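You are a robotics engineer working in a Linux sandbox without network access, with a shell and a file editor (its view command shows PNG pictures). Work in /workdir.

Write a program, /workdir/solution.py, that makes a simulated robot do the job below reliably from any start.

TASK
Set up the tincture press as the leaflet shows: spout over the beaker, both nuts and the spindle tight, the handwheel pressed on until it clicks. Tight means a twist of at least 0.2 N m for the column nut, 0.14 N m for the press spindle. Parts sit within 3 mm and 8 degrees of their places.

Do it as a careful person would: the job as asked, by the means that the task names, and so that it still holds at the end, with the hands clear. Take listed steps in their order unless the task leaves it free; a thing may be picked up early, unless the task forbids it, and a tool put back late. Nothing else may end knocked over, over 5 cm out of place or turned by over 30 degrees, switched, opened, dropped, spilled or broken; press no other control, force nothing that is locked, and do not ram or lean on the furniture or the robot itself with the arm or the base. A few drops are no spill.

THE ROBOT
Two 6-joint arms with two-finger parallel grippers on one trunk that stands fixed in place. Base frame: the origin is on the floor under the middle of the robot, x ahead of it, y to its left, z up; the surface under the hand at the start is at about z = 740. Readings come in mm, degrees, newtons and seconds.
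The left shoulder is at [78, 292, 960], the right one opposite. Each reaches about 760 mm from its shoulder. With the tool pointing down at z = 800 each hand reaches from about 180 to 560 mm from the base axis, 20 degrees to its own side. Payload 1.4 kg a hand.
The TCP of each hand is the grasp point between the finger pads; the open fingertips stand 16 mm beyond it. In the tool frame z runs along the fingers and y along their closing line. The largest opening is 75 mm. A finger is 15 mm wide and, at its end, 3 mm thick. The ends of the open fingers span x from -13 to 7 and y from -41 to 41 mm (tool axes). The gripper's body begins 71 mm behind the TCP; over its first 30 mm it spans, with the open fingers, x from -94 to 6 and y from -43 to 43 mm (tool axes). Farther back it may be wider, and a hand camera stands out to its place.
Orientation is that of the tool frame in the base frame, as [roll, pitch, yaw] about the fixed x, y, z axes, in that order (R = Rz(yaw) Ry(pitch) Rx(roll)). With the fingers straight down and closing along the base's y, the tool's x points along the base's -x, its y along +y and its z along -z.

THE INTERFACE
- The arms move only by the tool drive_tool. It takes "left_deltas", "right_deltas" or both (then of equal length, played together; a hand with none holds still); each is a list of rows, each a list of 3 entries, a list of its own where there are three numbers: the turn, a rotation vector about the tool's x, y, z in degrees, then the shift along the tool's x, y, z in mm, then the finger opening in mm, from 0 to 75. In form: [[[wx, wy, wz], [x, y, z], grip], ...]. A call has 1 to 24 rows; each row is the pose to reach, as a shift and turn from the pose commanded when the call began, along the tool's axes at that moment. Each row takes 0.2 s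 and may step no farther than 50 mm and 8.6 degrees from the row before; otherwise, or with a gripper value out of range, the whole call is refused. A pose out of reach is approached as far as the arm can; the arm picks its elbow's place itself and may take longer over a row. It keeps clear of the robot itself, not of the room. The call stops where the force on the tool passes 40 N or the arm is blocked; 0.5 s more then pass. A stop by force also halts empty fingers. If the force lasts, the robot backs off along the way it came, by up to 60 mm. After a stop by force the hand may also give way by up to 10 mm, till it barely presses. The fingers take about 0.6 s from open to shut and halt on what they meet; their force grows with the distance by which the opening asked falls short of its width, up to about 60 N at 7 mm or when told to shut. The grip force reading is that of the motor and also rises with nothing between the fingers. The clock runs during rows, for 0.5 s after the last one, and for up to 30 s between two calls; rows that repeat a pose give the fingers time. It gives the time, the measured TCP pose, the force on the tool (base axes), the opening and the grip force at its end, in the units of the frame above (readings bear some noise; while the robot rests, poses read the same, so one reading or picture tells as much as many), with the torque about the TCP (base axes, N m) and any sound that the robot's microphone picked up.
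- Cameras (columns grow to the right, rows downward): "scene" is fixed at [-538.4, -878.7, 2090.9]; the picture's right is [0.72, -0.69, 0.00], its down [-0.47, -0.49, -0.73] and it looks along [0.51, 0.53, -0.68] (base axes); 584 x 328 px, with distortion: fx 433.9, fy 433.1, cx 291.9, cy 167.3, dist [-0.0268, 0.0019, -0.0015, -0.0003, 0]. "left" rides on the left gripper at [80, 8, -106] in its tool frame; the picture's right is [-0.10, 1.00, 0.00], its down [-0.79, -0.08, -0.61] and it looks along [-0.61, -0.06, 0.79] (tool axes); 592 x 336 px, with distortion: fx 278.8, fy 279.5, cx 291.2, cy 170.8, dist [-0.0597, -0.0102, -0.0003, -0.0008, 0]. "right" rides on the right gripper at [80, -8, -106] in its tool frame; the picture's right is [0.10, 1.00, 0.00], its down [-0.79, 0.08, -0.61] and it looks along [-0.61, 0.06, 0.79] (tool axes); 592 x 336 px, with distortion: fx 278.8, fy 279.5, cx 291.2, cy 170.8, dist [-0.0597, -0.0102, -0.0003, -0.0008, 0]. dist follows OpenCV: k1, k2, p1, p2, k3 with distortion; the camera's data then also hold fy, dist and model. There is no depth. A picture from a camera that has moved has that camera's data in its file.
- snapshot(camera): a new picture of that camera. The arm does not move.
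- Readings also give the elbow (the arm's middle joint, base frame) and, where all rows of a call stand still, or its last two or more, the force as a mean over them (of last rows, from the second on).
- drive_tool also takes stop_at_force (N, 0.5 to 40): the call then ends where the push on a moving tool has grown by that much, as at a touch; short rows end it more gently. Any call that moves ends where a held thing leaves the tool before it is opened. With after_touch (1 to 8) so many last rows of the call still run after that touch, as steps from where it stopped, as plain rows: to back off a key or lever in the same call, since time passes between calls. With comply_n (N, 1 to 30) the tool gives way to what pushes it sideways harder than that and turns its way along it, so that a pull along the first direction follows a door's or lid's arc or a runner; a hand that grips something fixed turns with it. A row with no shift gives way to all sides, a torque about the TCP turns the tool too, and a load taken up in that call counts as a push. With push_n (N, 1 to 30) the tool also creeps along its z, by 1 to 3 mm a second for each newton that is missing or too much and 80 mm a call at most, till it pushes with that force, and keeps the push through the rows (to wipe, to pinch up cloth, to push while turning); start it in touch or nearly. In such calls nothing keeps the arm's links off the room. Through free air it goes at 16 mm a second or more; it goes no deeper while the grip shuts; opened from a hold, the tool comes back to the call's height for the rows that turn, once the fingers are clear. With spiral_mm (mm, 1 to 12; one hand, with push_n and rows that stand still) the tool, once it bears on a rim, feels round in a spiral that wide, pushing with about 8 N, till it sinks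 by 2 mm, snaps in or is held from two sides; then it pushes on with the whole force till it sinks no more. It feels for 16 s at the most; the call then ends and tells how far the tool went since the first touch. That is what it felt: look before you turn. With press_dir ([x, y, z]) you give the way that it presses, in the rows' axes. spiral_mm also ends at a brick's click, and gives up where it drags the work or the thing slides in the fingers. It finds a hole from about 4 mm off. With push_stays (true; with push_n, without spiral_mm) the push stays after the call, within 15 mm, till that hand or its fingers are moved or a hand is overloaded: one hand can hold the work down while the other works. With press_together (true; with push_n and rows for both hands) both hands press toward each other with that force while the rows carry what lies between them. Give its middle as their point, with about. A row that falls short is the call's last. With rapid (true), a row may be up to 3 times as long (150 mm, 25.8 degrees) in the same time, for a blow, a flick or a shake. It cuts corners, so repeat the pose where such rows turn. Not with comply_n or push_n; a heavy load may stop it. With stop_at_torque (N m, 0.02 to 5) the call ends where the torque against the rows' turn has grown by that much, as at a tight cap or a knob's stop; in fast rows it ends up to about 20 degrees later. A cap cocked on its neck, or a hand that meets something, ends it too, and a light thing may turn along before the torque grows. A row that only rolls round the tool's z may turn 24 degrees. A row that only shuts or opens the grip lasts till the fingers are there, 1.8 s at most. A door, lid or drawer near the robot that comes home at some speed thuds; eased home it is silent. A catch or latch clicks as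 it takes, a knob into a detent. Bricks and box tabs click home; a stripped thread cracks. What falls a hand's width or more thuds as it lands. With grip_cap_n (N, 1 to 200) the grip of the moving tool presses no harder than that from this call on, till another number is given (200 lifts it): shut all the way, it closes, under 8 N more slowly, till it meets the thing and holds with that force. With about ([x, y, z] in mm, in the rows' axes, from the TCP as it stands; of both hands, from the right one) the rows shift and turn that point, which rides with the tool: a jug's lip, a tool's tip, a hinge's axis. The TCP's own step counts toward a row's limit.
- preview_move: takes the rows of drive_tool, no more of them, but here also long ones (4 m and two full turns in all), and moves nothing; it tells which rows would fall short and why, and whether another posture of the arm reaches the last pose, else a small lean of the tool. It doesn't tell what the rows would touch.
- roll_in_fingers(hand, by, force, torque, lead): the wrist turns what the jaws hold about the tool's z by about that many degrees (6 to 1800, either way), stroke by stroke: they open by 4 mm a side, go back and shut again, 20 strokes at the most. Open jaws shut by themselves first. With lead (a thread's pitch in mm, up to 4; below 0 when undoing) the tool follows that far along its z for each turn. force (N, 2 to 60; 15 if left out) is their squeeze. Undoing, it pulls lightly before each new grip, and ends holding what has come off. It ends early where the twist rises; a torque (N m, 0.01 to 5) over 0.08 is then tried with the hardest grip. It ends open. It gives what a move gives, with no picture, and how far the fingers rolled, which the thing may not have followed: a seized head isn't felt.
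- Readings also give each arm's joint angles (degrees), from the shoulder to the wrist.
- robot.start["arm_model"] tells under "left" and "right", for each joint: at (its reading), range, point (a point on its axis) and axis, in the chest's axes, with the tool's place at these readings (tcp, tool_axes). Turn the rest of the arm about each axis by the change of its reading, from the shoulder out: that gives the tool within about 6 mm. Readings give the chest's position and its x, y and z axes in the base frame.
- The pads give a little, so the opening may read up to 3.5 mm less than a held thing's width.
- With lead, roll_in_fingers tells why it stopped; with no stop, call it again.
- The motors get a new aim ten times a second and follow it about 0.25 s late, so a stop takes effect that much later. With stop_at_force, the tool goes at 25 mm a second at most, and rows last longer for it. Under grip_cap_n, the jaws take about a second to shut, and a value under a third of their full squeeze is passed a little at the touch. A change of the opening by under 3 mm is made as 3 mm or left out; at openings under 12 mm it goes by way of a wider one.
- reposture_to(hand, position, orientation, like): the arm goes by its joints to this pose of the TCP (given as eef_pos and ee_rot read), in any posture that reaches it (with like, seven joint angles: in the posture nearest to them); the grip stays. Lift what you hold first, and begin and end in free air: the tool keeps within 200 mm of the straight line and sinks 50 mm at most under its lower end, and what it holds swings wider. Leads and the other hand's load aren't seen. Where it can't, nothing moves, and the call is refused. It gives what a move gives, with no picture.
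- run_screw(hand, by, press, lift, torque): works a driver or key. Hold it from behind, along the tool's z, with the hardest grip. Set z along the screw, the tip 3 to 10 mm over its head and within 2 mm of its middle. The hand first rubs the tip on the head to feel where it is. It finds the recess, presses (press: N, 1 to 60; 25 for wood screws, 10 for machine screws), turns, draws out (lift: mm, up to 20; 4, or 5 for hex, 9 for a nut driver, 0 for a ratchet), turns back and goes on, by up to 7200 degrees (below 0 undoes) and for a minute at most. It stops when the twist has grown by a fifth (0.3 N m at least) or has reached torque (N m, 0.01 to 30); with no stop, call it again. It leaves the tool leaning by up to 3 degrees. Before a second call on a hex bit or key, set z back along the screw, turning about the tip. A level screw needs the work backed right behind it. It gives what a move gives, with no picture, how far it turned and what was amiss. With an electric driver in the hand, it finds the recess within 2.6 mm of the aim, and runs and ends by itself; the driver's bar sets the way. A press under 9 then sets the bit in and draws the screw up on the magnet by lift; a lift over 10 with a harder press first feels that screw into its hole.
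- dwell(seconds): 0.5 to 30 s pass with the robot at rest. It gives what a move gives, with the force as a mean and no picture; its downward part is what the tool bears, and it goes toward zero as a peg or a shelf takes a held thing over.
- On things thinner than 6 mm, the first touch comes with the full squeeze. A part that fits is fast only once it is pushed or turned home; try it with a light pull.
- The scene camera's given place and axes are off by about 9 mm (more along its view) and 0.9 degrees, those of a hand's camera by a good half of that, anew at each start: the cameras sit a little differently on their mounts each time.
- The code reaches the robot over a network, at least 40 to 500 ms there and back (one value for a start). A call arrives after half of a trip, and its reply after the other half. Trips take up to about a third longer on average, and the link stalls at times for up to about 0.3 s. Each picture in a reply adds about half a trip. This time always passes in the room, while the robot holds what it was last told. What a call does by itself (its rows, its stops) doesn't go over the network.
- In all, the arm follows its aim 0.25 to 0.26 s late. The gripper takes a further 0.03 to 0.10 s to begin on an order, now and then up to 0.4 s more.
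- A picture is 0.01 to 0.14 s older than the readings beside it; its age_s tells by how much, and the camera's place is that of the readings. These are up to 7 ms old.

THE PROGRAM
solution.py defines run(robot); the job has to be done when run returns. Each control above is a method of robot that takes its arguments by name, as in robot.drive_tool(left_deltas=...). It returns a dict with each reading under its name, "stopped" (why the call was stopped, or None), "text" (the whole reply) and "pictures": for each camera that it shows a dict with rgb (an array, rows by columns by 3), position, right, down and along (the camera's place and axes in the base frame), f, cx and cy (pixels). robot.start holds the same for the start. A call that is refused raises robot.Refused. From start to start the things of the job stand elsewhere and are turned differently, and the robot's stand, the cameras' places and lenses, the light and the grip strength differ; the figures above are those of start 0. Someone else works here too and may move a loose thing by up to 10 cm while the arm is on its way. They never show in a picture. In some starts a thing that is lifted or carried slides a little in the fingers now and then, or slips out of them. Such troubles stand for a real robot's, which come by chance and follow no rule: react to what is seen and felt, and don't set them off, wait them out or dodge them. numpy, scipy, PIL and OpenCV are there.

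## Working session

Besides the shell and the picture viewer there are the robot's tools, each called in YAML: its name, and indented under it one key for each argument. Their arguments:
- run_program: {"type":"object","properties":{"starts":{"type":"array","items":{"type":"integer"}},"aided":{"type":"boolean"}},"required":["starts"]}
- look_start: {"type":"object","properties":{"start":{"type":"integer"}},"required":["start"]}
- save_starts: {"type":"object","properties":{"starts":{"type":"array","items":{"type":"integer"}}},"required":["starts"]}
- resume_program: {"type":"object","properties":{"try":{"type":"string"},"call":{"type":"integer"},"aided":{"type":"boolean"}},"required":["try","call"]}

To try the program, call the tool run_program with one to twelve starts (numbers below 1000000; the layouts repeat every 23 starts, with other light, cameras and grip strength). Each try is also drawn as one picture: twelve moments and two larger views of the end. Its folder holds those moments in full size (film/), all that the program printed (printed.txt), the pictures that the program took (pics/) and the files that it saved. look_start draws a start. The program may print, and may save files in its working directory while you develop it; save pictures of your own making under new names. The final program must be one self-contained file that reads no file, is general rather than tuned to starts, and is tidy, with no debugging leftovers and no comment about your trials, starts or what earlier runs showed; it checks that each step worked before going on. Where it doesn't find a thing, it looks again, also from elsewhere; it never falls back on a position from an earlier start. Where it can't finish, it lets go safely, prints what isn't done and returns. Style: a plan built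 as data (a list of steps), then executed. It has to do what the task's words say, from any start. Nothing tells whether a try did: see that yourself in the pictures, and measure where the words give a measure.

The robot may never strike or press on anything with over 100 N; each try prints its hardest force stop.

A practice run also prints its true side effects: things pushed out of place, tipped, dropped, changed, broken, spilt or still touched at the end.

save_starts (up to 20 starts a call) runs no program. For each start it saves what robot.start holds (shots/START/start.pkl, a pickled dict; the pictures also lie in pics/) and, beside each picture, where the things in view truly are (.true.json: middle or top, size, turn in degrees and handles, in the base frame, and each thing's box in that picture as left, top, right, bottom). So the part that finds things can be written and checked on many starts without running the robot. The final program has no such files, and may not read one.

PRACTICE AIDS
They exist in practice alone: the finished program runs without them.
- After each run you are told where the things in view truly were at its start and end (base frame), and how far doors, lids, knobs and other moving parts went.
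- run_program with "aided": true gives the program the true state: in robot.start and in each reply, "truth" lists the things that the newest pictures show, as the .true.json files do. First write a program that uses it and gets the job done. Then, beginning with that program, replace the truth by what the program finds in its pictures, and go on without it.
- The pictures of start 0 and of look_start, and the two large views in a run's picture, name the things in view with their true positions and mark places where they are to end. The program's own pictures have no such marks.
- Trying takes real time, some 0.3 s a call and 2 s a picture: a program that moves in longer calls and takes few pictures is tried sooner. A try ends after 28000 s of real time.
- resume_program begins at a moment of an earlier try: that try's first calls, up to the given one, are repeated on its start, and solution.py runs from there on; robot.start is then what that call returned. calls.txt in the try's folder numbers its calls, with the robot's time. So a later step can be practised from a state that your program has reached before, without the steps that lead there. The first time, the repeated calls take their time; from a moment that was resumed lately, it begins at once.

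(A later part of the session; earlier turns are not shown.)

```bash
cd /workdir && cat src/c_vision.py src/d_belief.py
```

```text
# ---------------------------------------------------------------- pictures

FAR = 9999.0


def picture_pose(picture):
    return pose(np.c_[picture["right"], picture["down"], picture["along"]], picture["position"])


def screw_motion(x):
    return pose(rot(x[3:]), x[:3])


@dataclass(eq=False)
class Stance:
    """An arm at rest: its joints as read, and by how much they truly differ just now."""
    arm: object
    joints: np.ndarray
    opening: float
    play: np.ndarray = field(default_factory=lambda: np.zeros(6))

    def nudge(self, step):
        self.play = self.play + step

    def true_joints(self):
        return self.joints + self.arm.offset + self.play

    def tool(self):
        return forward(self.arm.side, self.true_joints())

    def hulls(self):
        """Convex pieces of the arm's links and of its hand, in the base frame."""
        points, _, tool = chain(self.arm.side, self.true_joints())
        cube = grid(*[(-1.0, 1.0)] * 3)
        links = [np.vstack([a + cube * r, b + cube * r]) for a, b, r in zip(points[1:4], points[2:5], (56, 44, 36))]
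        own = gripper_hulls(self.arm.side, self.opening) + [grid([-76, -12], [-32, 32], [-190, -90]),
                                                            grid([-20, 98], [-22, 22], [-136, -100])]
        return links, [apply(tool, hull) for hull in own]


@dataclass(eq=False)
class Mount:
    """A camera's pose on its gripper."""
    local: np.ndarray

    def nudge(self, step):
        self.local = self.local @ screw_motion(step)


@dataclass(eq=False)
class Thing:
    """A part. `local` is its pose on its parent: the table (None), another thing, or an arm."""
    kind: str
    local: np.ndarray
    parent: object = None
    support: float = 0.0

    def nudge(self, step):
        self.local = self.local @ pose(p=self.shape.middle) @ screw_motion(step) @ pose(p=-self.shape.middle)

    @property
    def shape(self):
        return SHAPES[self.kind]

    @property
    def pose(self):
        return self.local if self.parent is None else self.parent.pose @ self.local

    @property
    def position(self):
        return self.pose[:3, 3]

    @property
    def middle(self):
        return apply(self.pose, self.shape.middle)

    @property
    def skin(self):
        return apply(self.pose, self.shape.skin)


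class View:
    """A picture from a hand's camera."""

    def __init__(self, picture, stance):
        self.stance, self.arm, self.rgb = stance, stance.arm, picture["rgb"]
        self.image = cv2.GaussianBlur(self.rgb.astype(np.float32), (0, 0), 0.6)
        self.focal = np.array([picture["f"], picture.get("fy", picture["f"])])
        self.centre = np.array([picture["cx"], picture["cy"]])
        self.lens = picture.get("dist", [0.0] * 5)
        self.size = np.array(self.rgb.shape[1::-1])
        self.free_depth = np.full(self.rgb.shape[:2], FAR, np.float32)
        self.edge_maps = {}

    def camera(self):
        return self.stance.tool() @ self.arm.mount.local

    def project(self, points):
        """Pixels of points given in the camera's frame."""
        z = np.maximum(points[..., 2], 1.0)
        x, y = points[..., 0] / z, points[..., 1] / z
        r = np.minimum(x * x + y * y, 2.4)
        k1, k2, p1, p2, k3 = self.lens
        gain = 1 + r * (k1 + r * (k2 + r * k3))
        return np.stack([x * gain + 2 * p1 * x * y + p2 * (r + 2 * x * x),
                         y * gain + p1 * (r + 2 * y * y) + 2 * p2 * x * y], -1) * self.focal + self.centre

    def pixels(self, points):
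        return self.project(apply(inverse(self.camera()), points))

    def depths(self, hulls):
        """Per pixel, from which depth on one of the convex hulls hides things."""
        depth, to_camera = np.full(self.rgb.shape[:2], FAR, np.float32), inverse(self.camera())
        for points in sorted((apply(to_camera, hull) for hull in hulls), key=lambda points: -points[:, 2].min()):
            ahead, behind = points[points[:, 2] > 10, None], points[points[:, 2] <= 10]
            if len(ahead):
                cuts = behind + (ahead - behind) * (10 - behind[:, 2:]) / (ahead - behind)[..., 2:]
                corners = self.project(np.vstack([*ahead, *cuts])).round().astype(np.int32)
                cv2.fillConvexPoly(depth, cv2.convexHull(corners), points[:, 2].min())
        return depth

    def cover_robot(self, other):
        """Marks what the gripper, the arms and the robot's platform hide."""
        own = [apply(self.stance.tool(), hull) for hull in gripper_hulls(self.arm.side, self.stance.opening)]
        rest = self.stance.hulls()[0][:1] + sum(other.hulls(), [])
        rest += [grid([100, 162], [y, y + 50], [850, 895]) for y in range(-450, 450, 50)]
        self.free_depth = cv2.erode(self.depths(rest) * (self.depths(own) == FAR), np.ones((7, 7), np.uint8))

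    def index(self, uv):
        ij = np.clip(uv + 0.5, 0, self.size - 1).astype(int)
        return ij[..., 1], ij[..., 0]

    def shows(self, uv, depth):
        return (uv > 3).all(-1) & (uv < self.size - 4).all(-1) & (self.free_depth[self.index(uv)] > depth)

    def sample(self, uv, image=None):
        image = self.image if image is None else image
        found = cv2.remap(image, uv.reshape(len(uv), -1, 2).astype(np.float32), None, cv2.INTER_LINEAR,
                          borderMode=cv2.BORDER_REPLICATE)
        return found.reshape(uv.shape[:-1] + image.shape[2:])

    def linearise(self, to_camera, points, directions):
        """Pixels of edge points, the edges' normals, and how the pixels move with the points."""
        local = apply(to_camera, points)
        uv = self.project(local)
        moves = (self.project(local[:, None] + 0.05 * to_camera[:3, :3].T) - uv[:, None]) / 0.05
        along = unit(np.einsum("nik,ni->nk", moves, directions))
        return uv, along[:, ::-1] * [1, -1], moves

    def find_edges(self, uv, normals, wire, reach):
        """How far along its normal each edge lies from where it is expected, and how clear it is."""
        steps = np.arange(-reach - 2, reach + 2.01, 0.5)
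        along = normals[:, ::-1] * [1, -1]
        profile = self.sample(uv[:, None, None] + steps[:, None, None] * normals[:, None, None]
                              + np.array([-1.5, 0, 1.5])[:, None] * along[:, None, None]).mean(2)
        step_edge = norm(profile[:, 5:-3] - profile[:, 3:-5])
        line = 0.6 * norm(profile[:, 4:-4] - (profile[:, 8:] + profile[:, :-8]) / 2)
        strength, steps = np.where(wire[:, None], line, step_edge), steps[4:-4]
        peak = np.zeros(strength.shape, bool)
        peak[:, 1:-1] = (strength[:, 1:-1] >= strength[:, :-2]) & (strength[:, 1:-1] > strength[:, 2:])
        best = np.clip((np.sqrt(strength) * peak * np.exp(-(steps / reach) ** 2)).argmax(1), 1, len(steps) - 2)
        rows = np.arange(len(best))
        a, b, c = strength[rows, best - 1], strength[rows, best], strength[rows, best + 1]
        shift = steps[best] + 0.25 * (a - c) / np.minimum(a - 2 * b + c, -1e-6) * peak[rows, best]
        return shift, np.clip((b / (3 + 0.05 * profile.mean((1, 2))) - 0.7) / 1.5, 0, 1) * peak[rows, best]

    def edge_score(self, uv, normals, blur):
        """How much the picture looks like an edge with that normal near those pixels, up to 1."""
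        if blur not in self.edge_maps:
            smooth = cv2.GaussianBlur(self.image, (0, 0), 0.7)
            level = 8 * (2 + 0.04 * cv2.GaussianBlur(smooth.mean(2), (0, 0), 3))
            gx, gy = cv2.Sobel(smooth, -1, 1, 0), cv2.Sobel(smooth, -1, 0, 1)
            xx, xy, yy = ((a * b).sum(2) / level ** 2 for a, b in ((gx, gx), (gx, gy), (gy, gy)))
            power = [xx * c * c + 2 * xy * c * s + yy * s * s for c, s, _ in heading(np.arange(8) * 22.5).tolist()]
            maps = np.array([p / (1 + p) for p in power], np.float32)
            maps = (maps - 0.8 * np.roll(maps, 4, 0)) * (self.free_depth != 0)
            maps = np.array([cv2.GaussianBlur(m, (0, 0), blur) for m in maps])
            maps[:, [0, -1]] = maps[:, :, [0, -1]] = 0
            self.edge_maps[blur] = (maps * 120).astype(np.int8)
        sector = np.round(np.arctan2(normals[..., 1], normals[..., 0]) * 8 / math.pi).astype(int) % 8
        return self.edge_maps[blur][(sector, *self.index(uv))] / np.float32(120)

    def in_sight(self, points, things):
        """Which of some points that lie close together the picture shows, unhidden by the things."""
        camera = self.camera()
        eye, local = camera[:3, 3], apply(inverse(camera), points)
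        seen = (local[:, 2] > 30) & self.shows(self.project(local), local[:, 2])
        sight, size = points.mean(0) - eye, norm(points - points.mean(0)).max()
        for thing in things:
            to_thing = thing.middle - eye
            aside = norm(to_thing - sight * np.clip(to_thing @ sight / (sight @ sight), 0, 1))
            if seen.any() and aside < size + thing.shape.radius:
                to_local = inverse(thing.pose)
                seen[seen] = ~thing.shape.hides(apply(to_local, eye), apply(to_local, points[seen]))
        return seen

    def outline(self, thing, others=()):
        """The edges of a thing that this view should show, in the thing's own frame."""
        T = thing.pose
        points, directions, wire = thing.shape.outline(apply(inverse(T), self.camera()[:3, 3]))
        seen = self.in_sight(apply(T, points), dict.fromkeys([thing, *others]))
        return points[seen], directions[seen], wire[seen]


def find_mount(views, nominal):
    """Where the camera truly sits on the gripper, from the outline of the fingers."""
    side = views[0].arm.side
    mirror = [1, SIGN[side], 1]

    def finger_points(view):
        lines = [(line.reshape(2, 3) + [0, np.sign(line[4]) * view.stance.opening / 2, 0]) * mirror
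                 for line in FINGER_EDGES]
        return (np.concatenate(c) for c in zip(*[segment(a, b, norm(b - a) / 14.5) for a, b in lines]))

    def mount(x):
        return pose(rot(x[3:]) @ nominal[:3, :3], nominal[:3, 3] + x[:3])

    shifts = grid(span(14, 1), span(10, 1), span(14, 1))
    score = np.zeros(len(shifts))
    for view in views[:3]:
        points, directions = (column[::2] for column in finger_points(view))
        normals = view.linearise(inverse(nominal), points, directions)[1]
        uv = view.project(apply(inverse(nominal), points - shifts[:, None]))
        grey = np.log(view.image.mean(2) + 15)
        contrast = view.sample(uv + 2 * normals, grey) - view.sample(uv - 2 * normals, grey)
        score += np.clip(contrast * SIGN[side] * np.repeat(FINGER_DARK_SIDE, 7), -0.6, 0.6).mean(1)
    x = np.r_[shifts[score.argmax()], 0, 0, 0]
    prior = np.array([5, 4, 5, 0.3, 0.3, 0.3]) ** -2.0
    for reach in (4, 3, 2, 2, 2):
        H, b = np.diag(prior), -prior * x
        for view in views:
            points, directions = finger_points(view)
            uv, normals, moves = view.linearise(inverse(mount(x)), points, directions)
            shift, clear = view.find_edges(uv, normals, np.zeros(len(uv), bool), reach)
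            slope = np.einsum("nik,nk->ni", moves, normals)
            J = -np.c_[slope, np.radians(np.cross(points - mount(x)[:3, 3], slope))]
            weight = clear * view.shows(uv, 0) / (1 + (shift / (0.2 * reach)) ** 2) * 8 / len(views)
            H, b = H + J.T @ (J * weight[:, None]), b + J.T @ (weight * shift)
        x = x + np.linalg.solve(H, b)
    return mount(x)


# ---------------------------------------------------------------- what is known, and how well

PLAY = np.array([0.22, 0.2, 0.25, 0.3, 0.35, 0.25])


def doubt_on_table(kind, size):
    """The spread of a part's pose, in mm and degrees along its own axes, where it lies on the table."""
    return size * np.array([0.1, 1, 1, 1, 0.1, 0.1] if kind == "spindle" else [1, 1, 0.01, 0.01, 0.01, 0.8])


def offset_prior(side):
    """The joints' true angles differ from the readings in ways that turn the hand more than they shift it."""
    q = np.array([0.0, 16, 82, 82, 90, 0])
    J = twists(side, q, forward(side, q)[:3, 3]) / np.array([3, 3, 3, 2, 1.7, 3])[:, None]
    return inverse(J.T @ J)


def frame_twists(T, origin, about):
    """Per mm and degree along a frame's own axes: the shift of a point riding on it, and its turn."""
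    R = T[:3, :3]
    return np.block([[R, np.radians(np.cross(R.T, about - origin)).T], [0 * R, R]])


class Belief:
    """A Kalman filter over the arms' errors and the things' poses, with six unknowns for each."""

    def __init__(self):
        self.keys, self.P, self.things = [], np.zeros((0, 0)), []

    def block(self, key):
        first = 6 * self.keys.index(key)
        return slice(first, first + 6)

    def reset(self, key, spread):
        """Starts afresh on a key, with a covariance or six standard deviations."""
        self.forget(key)
        self.keys.append(key)
        self.P = block_diag(self.P, spread if np.ndim(spread) == 2 else np.diag(np.square(spread)))

    def forget(self, key):
        if key in self.keys:
            self.P = np.delete(np.delete(self.P, self.block(key), 0), self.block(key), 1)
            self.keys.remove(key)

    def loosen(self, key, spread, kept=1.0):
        block = self.block(key)
        self.P[block] *= kept
        self.P[:, block] *= kept
        self.P[block, block] += np.diag(np.square(spread))

    def follow(self, old, new):
        """The play in an arm's joints changes as it moves."""
        moved = norm(new.joints - old.joints)
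        kept = math.exp(-moved / 60) * (1 - 0.3 * min(moved, 1))
        new.play = old.play * kept
        self.keys[self.keys.index(old)] = new
        self.loosen(new, PLAY * math.sqrt(1 - kept ** 2), kept)

    def put(self, thing, parent, local, spread):
        thing.parent, thing.local = parent, local
        self.reset(thing, spread)
        if thing not in self.things:
            self.things.append(thing)

    @contextlib.contextmanager
    def recalling(self, views):
        """Lets pictures be used that were taken from earlier stances."""
        earlier = {view.stance for view in views} - set(self.keys)
        for stance in earlier:
            self.reset(stance, PLAY)
        yield
        for stance in earlier:
            self.forget(stance)

    def saved(self, *more):
        return self.P.copy(), self.keys[:], self.things[:], [(key, dict(vars(key))) for key in (*self.keys, *more)]

    def restore(self, saved):
        P, self.keys[:], self.things[:], states = saved
        self.P = P.copy()
        for key, state in states:
            vars(key).update(state)

    def nudge(self, step):
        for key, part in zip(self.keys, step.reshape(-1, 6)):
            key.nudge(part)

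    def influence(self, owner, about):
        """How each unknown shifts and turns a thing, a view or a stance at a point."""
        M = np.zeros((6, len(self.P)))
        if isinstance(owner, Thing):
            M[:, self.block(owner)] = frame_twists(owner.pose, owner.middle, about)
            M += self.influence(getattr(owner.parent, "stance", owner.parent), about)
        elif isinstance(owner, View):
            M[:, self.block(owner.arm.mount)] = frame_twists(owner.camera(), owner.camera()[:3, 3], about)
            M += self.influence(owner.stance, about)
        elif owner is not None:
            M[:, self.block(owner)] = M[:, self.block(owner.arm)] = twists(owner.arm.side, owner.true_joints(), about)
        return M

    def relation(self, view, thing):
        return self.influence(thing, thing.middle) - self.influence(view, thing.middle)

    def seek(self, view, thing, budget):
        """Scores and changes of the unknowns that bring the thing's outline near edges, each in another way."""
        points, directions, _ = view.outline(thing, self.things)
        if len(points) < 14:
            return
        T, every, M = thing.pose, 1 + len(points) // 130, self.relation(view, thing)
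        world = apply(T, points[::every])
        uv, normals, moves = view.linearise(inverse(view.camera()), world, directions[::every] @ T[:3, :3].T)
        moves = np.concatenate([moves, np.radians(np.cross((world - thing.middle)[..., None], moves, axis=1))], 1)
        root = np.linalg.cholesky(M @ self.P @ M.T + np.diag([0.3, 0.3, 0.3, 0.01, 0.01, 0.01]))
        _, sizes, axes = np.linalg.svd(np.einsum("nik,nk->ni", moves, normals) @ root, full_matrices=False)
        reach, step = 3.5 * sizes / math.sqrt(len(uv)), 1.0
        while np.prod(1 + 2 * np.floor(reach / step)) > budget:
            step *= 1.1
        trials = grid(*[span(3.5, 3.5 * step / r) for r in reach + 1e-9])
        trials = trials[norm(trials) < 4.5]
        motions = (trials @ axes @ root.T).astype(np.float32)
        shifts = np.tensordot(motions, moves.astype(np.float32), (1, 1))
        score = view.edge_score(uv.astype(np.float32) + shifts, normals, 1.0 if step < 1.7 else 2.0).mean(1)
        score *= 1 - 0.012 * np.square(trials).sum(1)
        for _ in range(3):
            k = score.argmax()
            if score[k] > 0:
                yield score[k], self.P @ M.T @ np.linalg.solve(root @ root.T, motions[k])
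            score[norm((trials - trials[k]) * reach) < 12] = 0

    def refine(self, view, thing, x):
        """Applies a change of the unknowns and improves on it. Tells which share of the outline then meets edges."""
        self.nudge(x)
        for k, reach in enumerate((3, 3, 2, 2)):
            if k in (0, 2):
                outline = view.outline(thing, self.things)
            if len(outline[0]) < 8:
                return 0.0
            H, b, met = self.evidence(view, thing, *outline, reach)
            M = self.relation(view, thing)
            gain = self.P @ M.T @ inverse(np.eye(6) + H @ M @ self.P @ M.T)
            step = gain @ (b + H @ M @ x) - x
            self.nudge(step)
            x = x + step
        P = self.P - gain @ H @ M @ self.P
        self.P = (P + P.T) / 2
        return met / max(len(outline[0]), 24)

    def match(self, view, thing, needed=0.4, guesses=None, tries=3):
        """Lays the thing's outline on a picture's edges. Keeps the result where enough of it is met; tells how much."""
        before, starts = self.saved(), []
        for thing.local in [thing.local] if guesses is None else guesses:
            starts += [(*start, thing.local) for start in self.seek(view, thing, 12000 if guesses is None else 3000)]
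        starts.sort(key=lambda start: -start[0])
        best, after = 0.0, before
        for score, x, local in starts[:tries]:
            if best < 0.62 and score > 0.7 * starts[0][0]:
                self.restore(before)
                thing.local = local
                support = self.refine(view, thing, x)
                if support > 1.25 * best:
                    best, after = support, self.saved()
        self.restore(after if best >= needed else before)
        return best

    def find_spout(self, views, pan, reach, likely=0.0):
        """Turns the pan to where the pictures show its spout; where they don't, to the likeliest hidden place."""
        turns = span(reach, 1.0)
        points, directions, _ = SPOUT.outline(None)
        T = pan.pose @ pose(rot_z(turns))
        points, directions = apply(T, points).reshape(-1, 3), (directions @ T[:, :3, :3].swapaxes(1, 2)).reshape(-1, 3)
        score = -4 * np.tanh(np.abs(wrap(turns - likely)) / 15) - np.abs(wrap(turns - likely)) / 200
        for view in views:
            uv, normals, moves = view.linearise(inverse(view.camera()), points, directions)
            merit = (view.edge_score(uv, normals, 1.0) - 0.12) * view.in_sight(points, self.things)
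            score += merit.reshape(len(turns), -1).sum(1) * min(norm(moves).mean(), 1.5) ** 2
        pan.local = pan.local @ pose(rot_z(turns[score.argmax()]))
        turn, block = np.r_[np.radians(np.cross(UP, pan.shape.middle)), UP], self.block(pan)
        self.P[block, block] += 2 * np.outer(turn, turn)
        return score.max()

    def let_slip(self, thing, amount=1.0):
        """A held thing may have slid, mostly up or down, and swung between the pads."""
        B = inverse(frame_twists(thing.local, apply(thing.local, thing.shape.middle), np.zeros(3)))
        up, block = np.r_[thing.parent.pose[2, :3], 0, 0, 0], self.block(thing)
        spread = np.diag(np.square([0.25, 0.1, 0.25, 0.3, 1.5, 0.3])) + 0.3 * np.outer(up, up)
        self.P[block, block] += amount ** 2 * B @ spread @ B.T

    @staticmethod
    def evidence(view, thing, points, directions, wire, reach):
        """What a picture's edges say about a shift and turn of the thing, allowing for flaws of its model."""
        T, about, camera = thing.pose, thing.middle, view.camera()
        world = apply(T, points)
        uv, normals, moves = view.linearise(inverse(camera), world, directions @ T[:3, :3].T)
        shift, clear = view.find_edges(uv, normals, wire, reach)
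        slope = np.einsum("nik,nk->ni", moves, normals)
        J = np.c_[slope, np.radians(np.cross(world - about, slope))]
        weight = clear / (1 + (shift / (0.3 * reach)) ** 2) * 3 / math.sqrt(1 + len(points) / 60)
        H, b = J.T @ (J * weight[:, None]), J.T @ (weight * shift)
        sight = about - camera[:3, 3]
        blur = 0.1 + 0.0004 * norm(sight)
        flaws = block_diag(blur ** 2 * np.eye(3) + np.outer(sight, sight) * (0.4 / thing.shape.radius) ** 2,
                           (40 * blur / thing.shape.radius) ** 2 * np.eye(3))
        damping = inverse(np.eye(6) + H @ flaws)
        return damping @ H, damping @ b, np.count_nonzero((clear > 0.2) & (np.abs(shift) < 1.2))
```

```bash
cd /workdir && cat src/e_arms.py src/h_scout.py
```

```text
# ---------------------------------------------------------------- the arms

STICTION = np.array([0.5, 1.2, 1.05, 1.15, 0.78, 0.72])
DRAG = np.array([0.25, 0.7, 0.65, 0.7, 0.5, 0.5])
SAG = np.array([0, 0.15, 0.15, 0, 0, 0])
STIFFNESS = np.radians([80.0, 80, 80, 10, 10, 10])
ROWS = 24


class Setback(Exception):
    """A step did not turn out as meant."""


class Stop(Setback):
    """The robot ended a move early."""


class Barred(Setback):
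    """There is no free path."""


class Link:
    """The robot, with a count of the clicks that it has heard."""

    def __init__(self, robot):
        self.robot, self.start, self.clicks = robot, robot.start, 0

    def call(self, name, **arguments):
        try:
            reply = getattr(self.robot, name)(**arguments)
        except self.robot.Refused as refusal:
            raise Setback(f"{name} was refused: {refusal}") from None
        self.clicks += bool(re.search("heard.*(snap|click)", reply["text"]))
        return reply


def read_joints(reply, side):
    R = Rotation.from_euler("xyz", reply[side + "_ee_rot"], degrees=True).as_matrix()
    return solve(side, pose(R, reply[side + "_eef_pos"]))


def row_length(A, B, shift, turn):
    angle = np.degrees(np.arccos(np.clip(((A[..., :3, :3] * B[..., :3, :3]).sum((-1, -2)) - 1) / 2, -1, 1)))
    return np.maximum(norm(A[..., :3, 3] - B[..., :3, 3]) / shift, angle / turn)


class Arm:
    """One arm. Poses given to it are true ones; it allows for its joints' offsets and friction."""

    def __init__(self, robot, side, belief):
        self.robot, self.side, self.belief = robot, side, belief
        self.offset, self.droop = np.zeros(6), np.zeros(6)
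        self.stance = Stance(self, read_joints(robot.start, side), robot.start[side + "_opening"])
        self.aim, self.grip = self.stance.joints, 75.0
        self.nominal = inverse(self.stance.tool()) @ picture_pose(robot.start["pictures"][side])
        self.mount = Mount(self.nominal)
        self.other = self.held = self.table_tone = None
        belief.reset(self, offset_prior(side))
        belief.reset(self.stance, PLAY)
        belief.reset(self.mount, (0.5, 0.5, 0.7, 0.3, 0.3, 0.3))

    def nudge(self, step):
        self.offset = self.offset + step

    @property
    def pose(self):
        return self.stance.tool()

    @property
    def joints(self):
        return self.stance.joints

    @property
    def opening(self):
        return self.stance.opening

    @property
    def empty(self):
        """Whether the jaws have closed on nothing where the held part should be."""
        return self.opening < max(HANDLING[self.held.kind].width - 10, 1.5)

    @property
    def sag(self):
        """How far the joints rest beyond their aims, under the arm's weight and its load's."""
        if self.held is None:
            return SAG + self.droop
        middle = apply(self.held.local, self.held.shape.middle)
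        return SAG + self.droop + self.strain(self.joints, middle, -UP * HANDLING[self.held.kind].weight)

    @property
    def friction(self):
        """The shoulder's friction grows with the reach."""
        reach = norm(self.pose[:2, 3] - shoulder(self.side)[:2])
        return np.array([1, 0.55 + reach / 900, 1, 1, 1, 1])

    @property
    def strayed(self):
        """By how many degrees a joint is farther from its aim than friction accounts for."""
        return (np.abs(self.aim + self.sag - self.joints) - STICTION * self.friction).max()

    def take_in(self, reply):
        old, self.stance = self.stance, Stance(self, read_joints(reply, self.side), reply[self.side + "_opening"])
        self.belief.follow(old, self.stance)

    def joints_for(self, T):
        q = solve(self.side, T)
        if np.min(slack(q)) < -5:
            raise Setback("a pose is out of reach")
        return q - self.offset - self.stance.play

    def regain(self, q):
        """Gives the arm a known aim; the last one is lost after a stop, and where the robot shuns its own body."""
        T = forward(self.side, q)
        self.take_in(self.robot.call(
            "reposture_to", hand=self.side, position=T[:3, 3].tolist(),
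            orientation=Rotation.from_matrix(T[:3, :3]).as_euler("xyz", degrees=True).tolist()))
        self.aim, self.droop = q, np.zeros(6)

    def pace(self, waypoints, shift=45.0, turn=8.0):
        """Joint angles row by row along waypoints, easing in and out."""
        fine = np.vstack([waypoints[0]] + [np.linspace(a, b, 2 + int(np.abs(b - a).max() / 3))[1:]
                                           for a, b in zip(waypoints, waypoints[1:])])
        poses = forward(self.side, fine)
        covered = np.r_[0, np.cumsum(row_length(poses[:-1], poses[1:], shift, turn) + 1e-6)]
        steps = np.ones(math.ceil(covered[-1]) + (covered[-1] > 2))
        if covered[-1] > 2:
            steps[[0, -1]] = 0.5
        marks = np.cumsum(steps) / steps.sum() * covered[-1]
        return list(np.array([np.interp(marks, covered, column) for column in fine.T]).T)

    def line(self, poses, shift=20.0, turn=8.0):
        """Rows that take the tool along straight lines through the poses."""
        path = [self.pose]
        for B in poses:
            A, n = path[-1], 1 + int(row_length(path[-1], B, 15, 4))
            path += [between(A, B, (k + 1) / n) for k in range(n)]
        return self.pace(self.joints_for(np.array(path)), shift, turn)

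    def led(self, rows):
        """Rows whose aims lead each moving joint by its friction."""
        rates = np.diff([self.joints] + rows, axis=0)
        return list(rows - self.sag + DRAG * self.friction * np.clip(rates / 0.15, -1, 1))

    def shaken(self, q, size=1.6, rows=12):
        """Rows that shake the joints less and less, so that friction holds none of them off its aim."""
        swings = np.linspace(size, 0.7, rows) * np.cos(np.arange(rows) * math.pi / 2)
        return list(q - self.sag + np.outer(np.r_[swings, 0], STICTION * self.friction * [1, 1, -1, 1, 1, 1]))

    def strain(self, q, tip, force):
        """How far the aim must lie beyond the soft joints for a point of the tool to give a force (N)."""
        J = twists(self.side, q + self.offset, apply(forward(self.side, q + self.offset), tip))
        return np.degrees(J[:3]).T @ force / 1000 / STIFFNESS

    def run(self, rows, grips=None, **options):
        """Plays rows of joint angles, with an opening for each or one for all."""
        drive({self: (rows, grips)}, **options)

    def glide(self, *poses, speed=20.0, grip=None):
        rows = self.led(self.line(poses, speed))
        self.run(rows + rows[-1:], grip)

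    def settle(self, *poses, speed=20.0, size=1.6, grip=None):
        """Goes to a pose in free air as exactly as the arm can, and learns how it droops there."""
        for _ in range(2):
            rows = self.line(poses, speed)
            self.run(self.led(rows) + self.shaken(rows[-1], size), grip)
            miss = self.joints - rows[-1]
            if np.abs(miss).max() < 0.65:
                self.droop = np.clip(self.droop + 0.5 * miss, -0.5, 0.5)
                return
            self.regain(self.joints)
        if np.abs(miss).max() > 1.2:
            raise Setback("something holds the arm back")

    def bear(self, poses, tip, force, speed=4.0, shake=0.0, turn=8.0, **options):
        """Goes through poses while a point of the tool gives a force; at the end it may shake."""
        rows = [q + self.strain(q, tip, force) for q in self.line(poses, speed, turn)]
        led = self.led(rows)
        self.run(led + (self.shaken(rows[-1], shake) if shake else led[-1:]), **options)

    def relax(self):
        """Takes the strain off the joints where they stand."""
        self.run(list(np.linspace(self.aim, self.joints - self.sag, 3)[1:]))

    def jaws(self, opening, rows=4, **options):
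        self.run([self.aim] * rows, opening, **options)

    def look(self):
        picture = self.robot.call("snapshot", camera=self.side)["pictures"][self.side]
        self.stance.joints = solve(self.side, picture_pose(picture) @ inverse(self.nominal))
        view = View(picture, self.stance)
        view.cover_robot(self.other.stance)
        return view


def drive(moves, free=False, **options):
    """Plays rows for one arm or both. In a free move they are to meet nothing."""
    plans = {}
    for arm, (rows, grips) in moves.items():
        grips = np.broadcast_to(arm.grip if grips is None else grips, len(rows))
        plan, last = [], arm.aim
        for q, grip in zip(rows, grips):
            q = np.clip(q, LOW + 0.3, HIGH - 0.3)
            n = max(1, math.ceil(row_length(forward(arm.side, last), forward(arm.side, q), 49, 8.5)))
            n += n > 1
            plan += [(last + (q - last) * (k + 1) / n, float(np.clip(grip, 0, 75))) for k in range(n)]
            last = q
        plans[arm] = plan
    count = max(map(len, plans.values()))
    for first in range(0, count, ROWS):
        deltas = {}
        for arm, plan in plans.items():
            part = (plan + plan[-1:] * (count - len(plan)))[first:first + ROWS]
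            back = inverse(forward(arm.side, arm.aim))
            steps = [(back @ forward(arm.side, q), grip) for q, grip in part]
            deltas[arm.side + "_deltas"] = [[rotvec(D[:3, :3]).tolist(), D[:3, 3].tolist(), grip] for D, grip in steps]
            arm.aim, arm.grip = part[-1]
        reply = arm.robot.call("drive_tool", **deltas, **options)
        for arm in plans:
            arm.take_in(reply)
        if reply["stopped"]:
            for arm in plans:
                arm.aim = arm.joints
            raise Stop(reply["stopped"])
        if free and any(arm.strayed > 2.5 for arm in plans):
            for arm in plans:
                arm.regain(arm.joints)
            raise Setback("something holds the arm back")


# ---------------------------------------------------------------- looking and getting about

# Pairs of hand poses (x, y, yaw, pitch) from which the two cameras see all of the table between them.
LOOKOUTS = (((337, 460, -30, 0), (337, -140, -30, 0)), ((380, 300, -35, 3), (380, -380, -60, 8)),
            ((330, 380, -5, 12), (340, -330, -28, 12)), ((260, 330, 10, 0), (280, -340, 0, 0)),
            ((337, 140, 25, 0), (337, -460, 30, 0)))
SEARCH_POINTS = grid([290.0, 470, 650], span(500, 200), [TABLE + 10])


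class Scout:
    """Keeps track of where things are, and takes the arms past them."""

    def __init__(self, robot):
        self.belief, self.link = Belief(), Link(robot)
        self.things, self.room = self.belief.things, Room(self.belief.things)
        self.arms = [Arm(self.link, side, self.belief) for side in SIGN]
        self.arms[0].other, self.arms[1].other = self.arms[::-1]
        self.parts = [Thing(kind, pose()) for kind in TONES for _ in range(2 if kind == "nut" else 1)]
        self.base, self.views = self.part("base"), []

    def part(self, kind):
        return next(thing for thing in self.parts if thing.kind == kind)

    def see(self, arms, *wanted, guesses=None):
        """Takes pictures and updates the wanted things, then whatever else shows well. Guesses are for the last."""
        self.views = [arm.look() for arm in arms]
        for thing in self.things:
            thing.support = 0.0
        for view in self.views:
            for thing in dict.fromkeys(wanted):
                tried = guesses if thing is wanted[-1] and thing.support < 0.4 else None
                thing.support = max(thing.support, self.belief.match(view, thing, 0.4, tried))
            for thing in self.things:
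                if thing not in wanted and norm(thing.middle - view.camera()[:3, 3]) < 420:
                    thing.support = max(thing.support, self.belief.match(view, thing, 0.65, tries=1))
        if wanted and wanted[-1].kind == "pan" and wanted[-1].support >= 0.4:
            self.belief.find_spout(self.views, wanted[-1], 25)
        return all(thing.support >= 0.4 for thing in wanted)

    def elbow_room(self, arm):
        return self.room.margins(arm, arm.stance.true_joints()[None], arm.opening)[0]

    def travel(self, arm, goal, opening=None):
        """Takes the arm to a pose or a posture along a free path."""
        q = solve(arm.side, goal) if goal.ndim == 2 else goal
        if slack(q) < -5:
            raise Setback("a pose is out of reach")
        if opening is not None and opening < arm.opening - 10 and self.elbow_room(arm) > 25:
            arm.jaws(opening, 3)
        path = self.room.route(arm, q, max(opening or 0, arm.opening))
        arm.droop = np.zeros(6)
        rows = arm.led(arm.pace(path - arm.offset - arm.stance.play))
        arm.run(rows + rows[-1:], opening, free=True)

    def park(self, arm, facing=None):
        """Takes the arm up and aside, out of the other one's way; if asked, with its camera towards a point."""
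        angles = SIGN[arm.side] * np.array([20.0, 45, 70, 0])
        places = shoulder(arm.side) + 200 * heading(angles) + 70 * UP
        yaws = angles if facing is None else np.clip(bearing(facing - places), angles - 80, angles + 80)
        q = solve(arm.side, hand_pose(places, yaws, 10))
        q = q[np.minimum(self.room.margins(arm, q, 75), 30).argmax()]
        if norm(q - arm.joints) > 15:
            self.travel(arm, q)

    def make_way(self, arm, facing=None):
        """Parks the other arm; where this one bars its way, this one first."""
        try:
            self.park(arm.other, facing)
        except Barred:
            self.park(arm)
            self.park(arm.other, facing)

    def reaches(self, arm, q, opening):
        """Takes the arm to a posture that it can do without. Tells whether it got there."""
        try:
            if q is not None and norm(q - arm.joints) > 5:
                self.travel(arm, q, opening)
        except Barred:
            return False
        return q is not None

    def withdraw(self, arm, distance):
        """Draws the hand back from what it is near, as far as the arm's reach allows."""
        shares = np.array([0.2, 0.4, 0.7, 1])
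        hands = np.array([backed_off(arm.pose, distance * shares[:, None], climb) for climb in (0.5, 0, 1.5, 50)])
        q = solve(arm.side, hands)
        gaps = np.where(slack(q) > -2, self.room.clearances(arm.side, q, arm.opening)[..., 2:].min(-1), -np.inf)
        merit = np.minimum.accumulate(np.minimum(gaps, 2), 1) + 12 * shares - 0.3 * np.arange(len(hands))[:, None]
        if np.isfinite(merit.max()):
            return arm.glide(hands[best_of(-merit)], speed=10)
        rows = arm.led(arm.pace(np.array([arm.joints, arm.joints - [0, distance / 7, 0, 0, 0, 0]]), 10))
        arm.run(rows + rows[-1:])

    def survey(self):
        """Looks over the table, learns the cameras' places and the arms' errors, and finds the parts."""
        for arm in self.arms:
            x, y, z = arm.pose[:3, 3]
            arm.regain(solve(arm.side, hand_pose([x, y, max(z, 995)], 0, 8 if z < 1010 else 15)))
        views = []
        for pair in LOOKOUTS:
            goals = [solve(arm.side, hand_pose([x, y, 1000], yaw, pitch)) for arm, (x, y, yaw, pitch) in zip(self.arms, pair)]
            drive({arm: (arm.pace(np.array([arm.aim, q])) + [q], 75) for arm, q in zip(self.arms, goals)})
            views += [arm.look() for arm in self.arms]
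        for k, arm in enumerate(self.arms):
            arm.mount.local = find_mount(views[k::2], arm.nominal)
            for view, beside in zip(views[k::2], views[1 - k::2]):
                view.cover_robot(beside.stance)
            arm.table_tone = table_tone(views[k::2])
        line_up(self.belief, views, LANDMARKS, 110)
        line_up(self.belief, views, LANDMARKS + ("nut",), 35)
        with self.belief.recalling(views):
            unclear = [thing for thing in self.parts if not pick_out(self.belief, views, thing, IN_REACH)[0]]
        for arm in self.arms:
            self.belief.loosen(arm, np.full(6, 0.3))
        for thing in unclear:
            if self.base in self.things:
                self.room.mark_free()
            self.search(thing, views, IN_REACH)
        if self.base not in self.things:
            raise Setback("the base is nowhere to be seen")
        self.room.mark_free()

    def search(self, thing, views, allowed):
        """Looks for a part in some pictures, then more closely at likely places, then all over the table."""
        views, examined, last_seen = list(views), [], thing.middle if thing in self.things else np.zeros(3)
        everywhere = list(SEARCH_POINTS[np.argsort(norm(SEARCH_POINTS - last_seen))])
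        while True:
            with self.belief.recalling(views):
                found, likely = pick_out(self.belief, views, thing, allowed if len(examined) < 2 else IN_REACH)
            if found:
                return True
            points = [point for point in likely[:2] + [last_seen] * (thing in self.things) + everywhere
                      if all(norm(point - other) > 70 for other in examined)]
            if not points or len(examined) > 16:
                return False
            examined.append(points[0])
            views += self.examine(points[0], 230 + 1.2 * thing.shape.radius)

    def examine(self, point, distance, *wanted):
        """A picture of a point from above, if an arm can get one."""
        for arm in sorted(self.arms, key=lambda arm: reach_of(arm.side, point)):
            if arm.held is None and reach_of(arm.side, point) < 800:
                self.make_way(arm)
                q = self.room.vantage(arm, point + grid([-25, 25], [-25, 25], [0]), [35, 52, 66],
                                      distance * np.array([1, 1.2, 1.5]))
                if self.reaches(arm, q, 75):
                    self.see([arm], *wanted)
                    return self.views
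        return []

    def confirm(self, arm, thing):
        """Looks whether a part, and those beside it, still lie where they did. Tells whether all of them do."""
        before, stance = thing.pose, arm.stance
        if thing.parent is not None:
            return self.see([arm], self.base, thing) or thing.support >= 0.4
        self.belief.loosen(thing, doubt_on_table(thing.kind, 4))
        self.see([arm])
        view, unmoved = self.views[0], True
        for other in self.room.standing(thing):
            whole = len(other.shape.outline(apply(inverse(other.pose), view.camera()[:3, 3]))[0])
            if (other.support < 0.35 and norm(other.middle - thing.middle) < 200
                    and len(view.outline(other, self.things)[0]) > 0.45 * whole):
                was = other.middle
                pick_out(self.belief, [view], other, norm(CELLS - was[:2]) < 130)
                unmoved &= norm(other.middle - was) < 15
        if not self.search(thing, [view], norm(CELLS - thing.middle[:2]) < 130):
            raise Setback(f"the {thing.kind} is nowhere to be seen")
        return unmoved and arm.stance is stance and row_length(before, thing.pose, 15, 15) < 1
```

```bash
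cd /workdir && cat src/f_planning.py
```

```text
# ---------------------------------------------------------------- grips

ANY_TURN = np.arange(0, 360, 7.5)
PAD = np.array([[7.0, 0, -10], [7, 0, 16], [-8, 0, 16], [-29, 0, -10]])
PITCHES = np.arange(-20.0, 61, 5)
CAMERA = np.array([80.0, 8, -106])
HOVER = 22.0


def pinch(tip_height, rise, pitches=PITCHES, at=(0.0, 0.0), yaw=0.0):
    """Hand poses with the tips at a height and the pads' middle, `rise` higher, on a vertical line."""
    hands = hand_pose(np.zeros(3), 0, pitches)
    rim = apply(hands, np.vstack([np.linspace(a, b, 60) for a, b in zip(PAD, np.roll(PAD, 1, 0))]))
    lowest = rim[..., 2].min(1)
    across = np.ma.masked_where(np.abs(rim[..., 2] - lowest[:, None] - rise) > 0.5, rim[..., 0])
    places = np.c_[-(across.min(1) + across.max(1)).data / 2, 0 * lowest, tip_height - lowest]
    return pose(rot_z(yaw), [*at, 0]) @ shifted(hands, places)


def pokes(point, yaws, pitches, rolls):
    """Hand poses that rest the tips of the shut fingers on a point."""
    yaw, pitch, roll = grid(yaws, pitches, rolls).T
    hands = hand_pose(np.zeros(3), yaw, pitch) @ pose(rot_z(roll))
    tips = apply(hands, grid([-8.0, 7], [-3, 3], [16]))
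    low = tips[..., 2] < tips[..., 2].min(1, keepdims=True) + 0.5
    return shifted(hands, point - (tips * low[..., None]).sum(1) / low.sum(1, keepdims=True))


def backed_off(T, by, climb=0.5):
    """Hand poses drawn back and up, so that what was between the fingers stays in view."""
    return shifted(T, by * unit(climb * UP - T[..., :3, 2]))


@dataclass
class Handling:
    """How a kind of part is held: hand poses in its frame, and the turns that leave it looking the same."""
    grips: np.ndarray
    width: float
    force: float = 30.0
    weight: float = 0.4
    turns: tuple = tuple(ANY_TURN)
    gap: float = 20.0
    release: float = 10.0

    def fits(self, opening):
        """Whether jaws that have shut to this opening can be holding the part."""
        return max(self.width - 5.5, 1.5) < opening < self.width + 3.5

    def coming(self, thing):
        """The opening with which the jaws come to the part; on the press they have less room."""
        return self.loose if isinstance(thing.parent, Thing) else min(75, self.width + self.gap)

    @property
    def loose(self):
        return min(75, self.width + self.release)

    @property
    def spins(self):
        return pose(rot_z(np.array(self.turns, float)))


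HANDLING = {
    "beaker": Handling(pinch(18, 8), 40, force=15),
    "pan": Handling(np.vstack([pinch(7, 7, PITCHES[::2], 37.3 * heading(a)[:2], a + way)
                               for a in range(-45, 226, 15) for way in (90, -90) if heading(a + way)[1] > -0.3]),
                    3.5, turns=(0,), release=11),
    "plate": Handling(pinch(3.5, 3.5), 53, gap=18, release=2.5),
    "basket": Handling(pinch(45, 8), 58, force=20, gap=17),
    "herb": Handling(pinch(34, 5), 48, force=6, weight=0.2),
    "piston": Handling(pinch(15, 6), 21.6),
    "block": Handling(pinch(6, 8), 44),
    "bar": Handling(pinch(3, 7), 30, force=60, weight=2.5, turns=(0, 180)),
    "nut": Handling(pinch(3, 6), 28, force=60, weight=0.5, release=12),
    "spindle": Handling(np.vstack([hand_pose(67.5 * UP, yaw, way * np.arange(30.0, 141, 7.5)) @ pose(p=[2, 0, -8])
                                   for yaw, way in ((0, 1), (180, -1))]), 26, force=60, weight=1.1, release=12),
    "wheel": Handling(pinch(5, 7), 57, force=60, gap=18),
}


def likenesses(kind, T):
    """The poses in which a part looks as it does in T."""
    return T @ HANDLING[kind].spins if kind in HANDLING and tilt_of(T) < 45 else T[None]


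# ---------------------------------------------------------------- the table from above

CELL = 4.0
CELLS = grid(np.arange(130, 860, CELL), span(860, CELL)).reshape(-1, len(span(860, CELL)), 2)


def reach_of(side, points):
    return norm(points[..., :2] - shoulder(side)[:2])


def apart_from(points):
    """A map of the cells' distances from the convex hull of some points; inside it they are negative."""
    mask = np.zeros(CELLS.shape[:2], np.uint8)
    corners = (points[:, :2] - CELLS[0, 0])[:, ::-1] / CELL
    cv2.fillConvexPoly(mask, cv2.convexHull((16 * corners).astype(np.int32)), 1, shift=4)
    return CELL * (cv2.distanceTransform(1 - mask, cv2.DIST_L2, 5) - cv2.distanceTransform(mask, cv2.DIST_L2, 5))


def on_map(values, points):
    cells = np.clip((points[..., :2] - CELLS[0, 0]) / CELL + 0.5, 0, np.array(values.shape) - 1).astype(int)
    return values[cells[..., 0], cells[..., 1]]


def foot_of(thing):
    """Points of the thing's own frame that outline it from above."""
    return thing.shape.skin[thing.shape.skin[:, 2] < (100 if thing.kind == "spindle" else 16)]


def drawn(shape, T, point, by):
    """The pose of a part that trails behind one of its points when that is drawn over the table."""
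    at = apply(T, point)
    lever = (at - apply(T, shape.middle)) * [1, 1, 0]
    turn = np.cross(lever, by)[..., 2] / ((0.75 * shape.radius) ** 2 + norm(lever) ** 2)
    return shifted(turned(T, np.degrees(turn), at), by)


# ---------------------------------------------------------------- free postures and paths

# Turns of the shoulder and the elbow that lift the hand.
LIFTS = ((-8, 4), (-12, 0), (-18, 10), (-22, 0), (0, -14), (-12, -14), (-32, 22), (-35, 5), (-55, 30), (-55, 10),
         (-25, -20), (-75, 40))


def awkwardness(side, *stages):
    """How near each candidate comes to the limits of the arm. A stage holds one hand pose for each."""
    postures = [solve(side, hands) for hands in stages]
    least = np.min([slack(q) for q in postures], 0)
    return np.where(least > 4, 3 * np.exp(-np.maximum(least, 0) / 6) + ((postures[0][..., 4] - 90) / 70) ** 2, np.inf)


class Room:
    """Judges postures and paths by their distance from the things, the table and the robot itself."""

    def __init__(self, things):
        self.things, self.beyond, self.off_table = things, np.zeros((200, 200)), None

    def mark_free(self):
        """The table surely reaches as far as the parts; unknown furniture may stand anywhere but before them."""
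        self.off_table = apart_from(np.vstack([thing.skin for thing in self.things]))
        unknown = np.ones((200, 200), np.uint8)
        for thing in self.things:
            for side in SIGN if abs(thing.position[1]) < 150 else ["left" if thing.position[1] > 0 else "right"]:
                corners = np.vstack([thing.skin[:, :2], shoulder(side)[:2], [0, 0]])
                cv2.fillConvexPoly(unknown, cv2.convexHull((corners[:, ::-1] / 10 + [100, 50]).astype(np.int32)), 0)
        self.beyond = 10 * cv2.distanceTransform(unknown, cv2.DIST_L2, 3)

    def outside(self, points):
        cells = np.clip(points[..., :2] / 10 + [50, 100], 0, 199).astype(int)
        return self.beyond[cells[..., 0], cells[..., 1]]

    def standing(self, but):
        return [thing for thing in self.things if thing.parent is None and thing is not but]

    @staticmethod
    def gaps(points, radii, shape, T):
        """Per posture, the least distance of the balls from a shape."""
        near = norm(points - apply(T, shape.middle)) - radii < shape.radius + 40
        found = np.full(near.shape, 40.0)
        found[near] = shape.distance(apply(inverse(T), points[near])) - np.broadcast_to(radii, near.shape)[near]
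        return found.min(-1)

    def clearances(self, side, q, opening, skip=(), load=None):
        """Per posture: the distances from the table, from unknown furniture, the body and each thing."""
        points, radii = arm_balls(side, q, opening)
        if load is not None:
            points = np.concatenate([points, apply(forward(side, q), load)], -2)
            radii = np.r_[radii, np.zeros(len(load))]
        points, height = points.astype(np.float32), points[..., 2] - radii - TABLE
        room = np.maximum(70 + 0.45 * height - self.outside(points) - radii, height - 280)
        body = self.gaps(points[..., 8:, :], (radii + np.where(radii > 34, 14, 8))[8:], BODY, pose())
        return np.stack([height.min(-1), room.min(-1), body]
                        + [self.gaps(points, radii, thing.shape, thing.pose)
                           for thing in self.things if thing not in skip and not isinstance(thing.parent, Arm)], -1)

    def costs(self, side, stages, opening, skip=()):
        """Adds to the candidates' awkwardness how near they come to the things."""
        costs = awkwardness(side, *stages)
        flat, open_ones = costs.reshape(-1), np.flatnonzero(np.isfinite(costs))
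        for part in np.array_split(open_ones, 1 + len(open_ones) // 300) if len(open_ones) else ():
            gaps = np.min([self.clearances(side, solve(side, hands.reshape(-1, 4, 4)[part]), opening, skip)
                           for hands in stages], 0)
            flat[part] += 2 * np.exp(-np.maximum(gaps[:, 2:], 0) / 6).sum(1) + np.maximum(-gaps[:, 1], 0) / 15
            flat[part[(gaps[:, 0] < 0.5) | (gaps[:, 2:].min(1) < 0.5)]] = np.inf
        return flat.reshape(costs.shape)

    def table_costs(self, side, thing, places, grips):
        """For each place and grip: taking the thing up or setting it down."""
        hands = places[..., None, :, :] @ grips
        return self.costs(side, (hands, raised(hands, 20), backed_off(hands, 35), backed_off(hands, 70)),
                          HANDLING[thing.kind].coming(thing), [thing])

    def seat_costs(self, side, thing, seats, grips, entry):
        """For each seat and grip: lowering the thing, in view from `entry` above it, and drawing the hand back."""
        hands = seats[:, None] @ grips
        costs = self.costs(side, (hands, raised(hands, entry + HOVER), backed_off(hands, 15), backed_off(hands, 30)),
                           HANDLING[thing.kind].loose, [thing])
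        eyes = apply(raised(hands, entry + 4), CAMERA * [1, SIGN[side], 1]).reshape(-1, 3)
        hidden = self.hidden(eyes, np.tile(raised(seats[0], entry + 4)[:3, 3], (len(eyes), 1)), thing)
        return costs + 1.5 * hidden.reshape(costs.shape) + ((180 - tilt_of(hands)) / 70) ** 2

    def hidden(self, eyes, points, but=None):
        """Which of the points a thing hides from the eyes."""
        frames = [(thing.shape, inverse(thing.pose)) for thing in self.things if thing is not but]
        return np.any([shape.hides(apply(T, eyes), apply(T, points)) for shape, T in frames], 0)

    def sweeps(self, side, thing, T, grips, sink, rise, longest):
        """For each grip: the cost of the best stroke round the upright thing at T, its first yaw and its last."""
        handling = HANDLING[thing.kind]
        hands = (T @ handling.spins)[:, None] @ grips
        turning = self.costs(side, [hands, raised(hands, -sink)], handling.loose, [thing])
        coming = self.costs(side, [raised(hands, rise), backed_off(hands, 15), backed_off(hands, 32)],
                            handling.loose, [thing])
        free = turning < np.minimum(turning.min(0) + 2, 9)
        steps = np.cumprod([np.roll(free, k, 0) for k in range(1 + int(longest / 7.5))], 0).sum(0) - 1
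        costs = np.where(steps > 3, (turning + coming) / 2 + 25 / np.maximum(steps, 1), np.inf)
        first, each = costs.argmin(0), np.arange(len(grips))
        return costs[first, each], ANY_TURN[first], ANY_TURN[first] - 7.5 * steps[first, each]

    def stops(self, thing, keep_off=()):
        """Poses in which a part could wait on the table, per spot and yaw, and what the crowding there costs."""
        gaps = np.min([*keep_off, *(apart_from(other.skin) for other in self.standing(thing))], 0)
        spots = CELLS[::5, ::5][((gaps > 15) & (self.off_table < -15))[::5, ::5]]
        places = shifted(lying(thing.kind, 0, 0, ANY_TURN[::2]), np.c_[spots, np.zeros(len(spots))][:, None])
        feet = apply(places, foot_of(thing)[::2])
        gap = on_map(gaps, feet).min(-1)
        crowding = np.where((gap > 8) & (on_map(self.off_table, feet).max(-1) < 10), np.exp(-gap.clip(0) / 20), np.inf)
        left, right = (np.abs(reach_of(side, spots) - 330).clip(70) for side in SIGN)
        costs, chosen = np.minimum(crowding, 1.5).mean(1) * 200, []
        for far in (np.maximum(left, right), left, right) * 3:
            if np.isfinite(costs.min(initial=np.inf)):
                chosen.append((costs + far).argmin())
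                costs[norm(spots - spots[chosen[-1]]) < 50] = np.inf
        return places[chosen], crowding[chosen]

    def margins(self, arm, q, opening):
        load = None if arm.held is None else apply(arm.held.local, arm.held.shape.skin)
        gaps = self.clearances(arm.side, q, opening, load=load)
        gaps[:, 1] += 40
        own, radii = arm_balls(arm.side, q, opening)
        other, other_radii = arm_balls(arm.other.side, arm.other.stance.true_joints(), arm.other.opening)
        big, other_big = radii > 5, other_radii > 5
        apart = norm(own[:, big, None] - other[other_big]) - radii[big, None] - other_radii[other_big]
        return np.minimum(gaps.min(1), apart.min((1, 2)) - 50)

    def vantage(self, arm, points, elevations, distances, crosswise=False):
        """A posture from which the arm's camera sees the points; if asked, from another side than the other one's."""
        target, other = points.mean(0), arm.other
        azimuth, elevation, distance, aside, below = grid(np.arange(0, 360, 15.0), elevations, distances,
                                                          [-24, 0, 24], [12, 20]).T
        eyes = target + distance[:, None] * (rot_z(azimuth) @ rot_y(-elevation))[..., 0]
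        hands = hand_pose(np.zeros(3), azimuth + 180 + aside, 52 - elevation + below)
        q = solve(arm.side, shifted(hands, eyes - apply(hands, arm.mount.local[:3, 3])))
        across = np.abs(heading(azimuth - bearing(apply(other.pose, other.mount.local[:3, 3]) - target))[:, 1])
        costs = (distance / 250 / (0.3 + (across if crosswise else 1)) + np.abs(elevation - elevations[1]) / 80
                 + np.exp(-slack(q) / 6) + norm(q - arm.joints) / 600)
        order = [k for k in np.argsort(costs) if slack(q[k]) > 5][:400]
        balls, radii = arm_balls(other.side, other.stance.true_joints(), other.opening)
        best = (np.inf, None)
        for k in order:
            if costs[k] < best[0] and self.margins(arm, q[k][None], 0)[0] > 25:
                rays = unit(eyes[k] - points)[:, None]
                to_balls = balls - points[:, None]
                along = np.clip((to_balls * rays).sum(-1), 0, distance[k])
                hidden = (norm(to_balls - along[..., None] * rays) < 0.8 * radii + 3).any(1)
                hidden |= self.hidden(eyes[k], points + 16 * rays[:, 0])
                best = min(best, (costs[k] + 3 * hidden.mean(), k))
        return None if best[1] is None else q[best[1]]

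    @staticmethod
    def clear_of(side, q):
        """A posture, and others with the hand lifted or drawn back from it."""
        T = forward(side, q)
        lifted = q + [[0, a, b, -a - b, 0, 0] for a, b in LIFTS]
        back = solve(side, np.array([backed_off(T, by, climb) for by in (70, 140) for climb in (0, 0.5, 1.5)]))
        return np.vstack([q, np.clip(np.vstack([lifted, back]), LOW + 3, HIGH - 3)])

    def route(self, arm, goal, opening):
        """The shortest of some paths through the joints' space that keeps clear of everything."""
        start = arm.stance.true_joints()
        ends = forward(arm.side, np.array([start, goal]))[:, :3, 3]
        at_ends = np.minimum(self.margins(arm, np.array([start, goal]), opening), 30)
        nodes = [self.clear_of(arm.side, q) for q in (start, goal)]

        @functools.lru_cache(maxsize=None)
        def shortfall(a, b):
            qa, qb = nodes[a[0]][a[1]], nodes[b[0]][b[1]]
            q = np.linspace(qa, qb, 2 + int(np.abs(qb - qa).max() / 2.5))
            wanted = np.minimum((at_ends + 0.2 * norm(forward(arm.side, q)[:, None, :3, 3] - ends)).min(1), 33) - 4
            return ((wanted - self.margins(arm, q, opening)) / (9 + 0.35 * wanted.clip(0))).max()

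        def waypoints(path):
            return [nodes[end][k] for end, k in path]

        def flaw(path):
            worst = 0.0
            for leg in (0, 2, 1):
                worst = max(worst, shortfall(path[leg], path[leg + 1]) if worst < 1 else 0)
            return worst

        paths = [((0, 0), (0, a), (1, b), (1, 0)) for a in range(len(nodes[0])) for b in range(len(nodes[1]))]
        paths.sort(key=lambda path: norm(np.diff(waypoints(path), axis=0)).sum())
        best = next((path for path in paths if flaw(path) <= 0), None) or min(paths, key=flaw)
        if flaw(best) >= 1:
            raise Barred("no free path")
        return np.array(waypoints(best))
```

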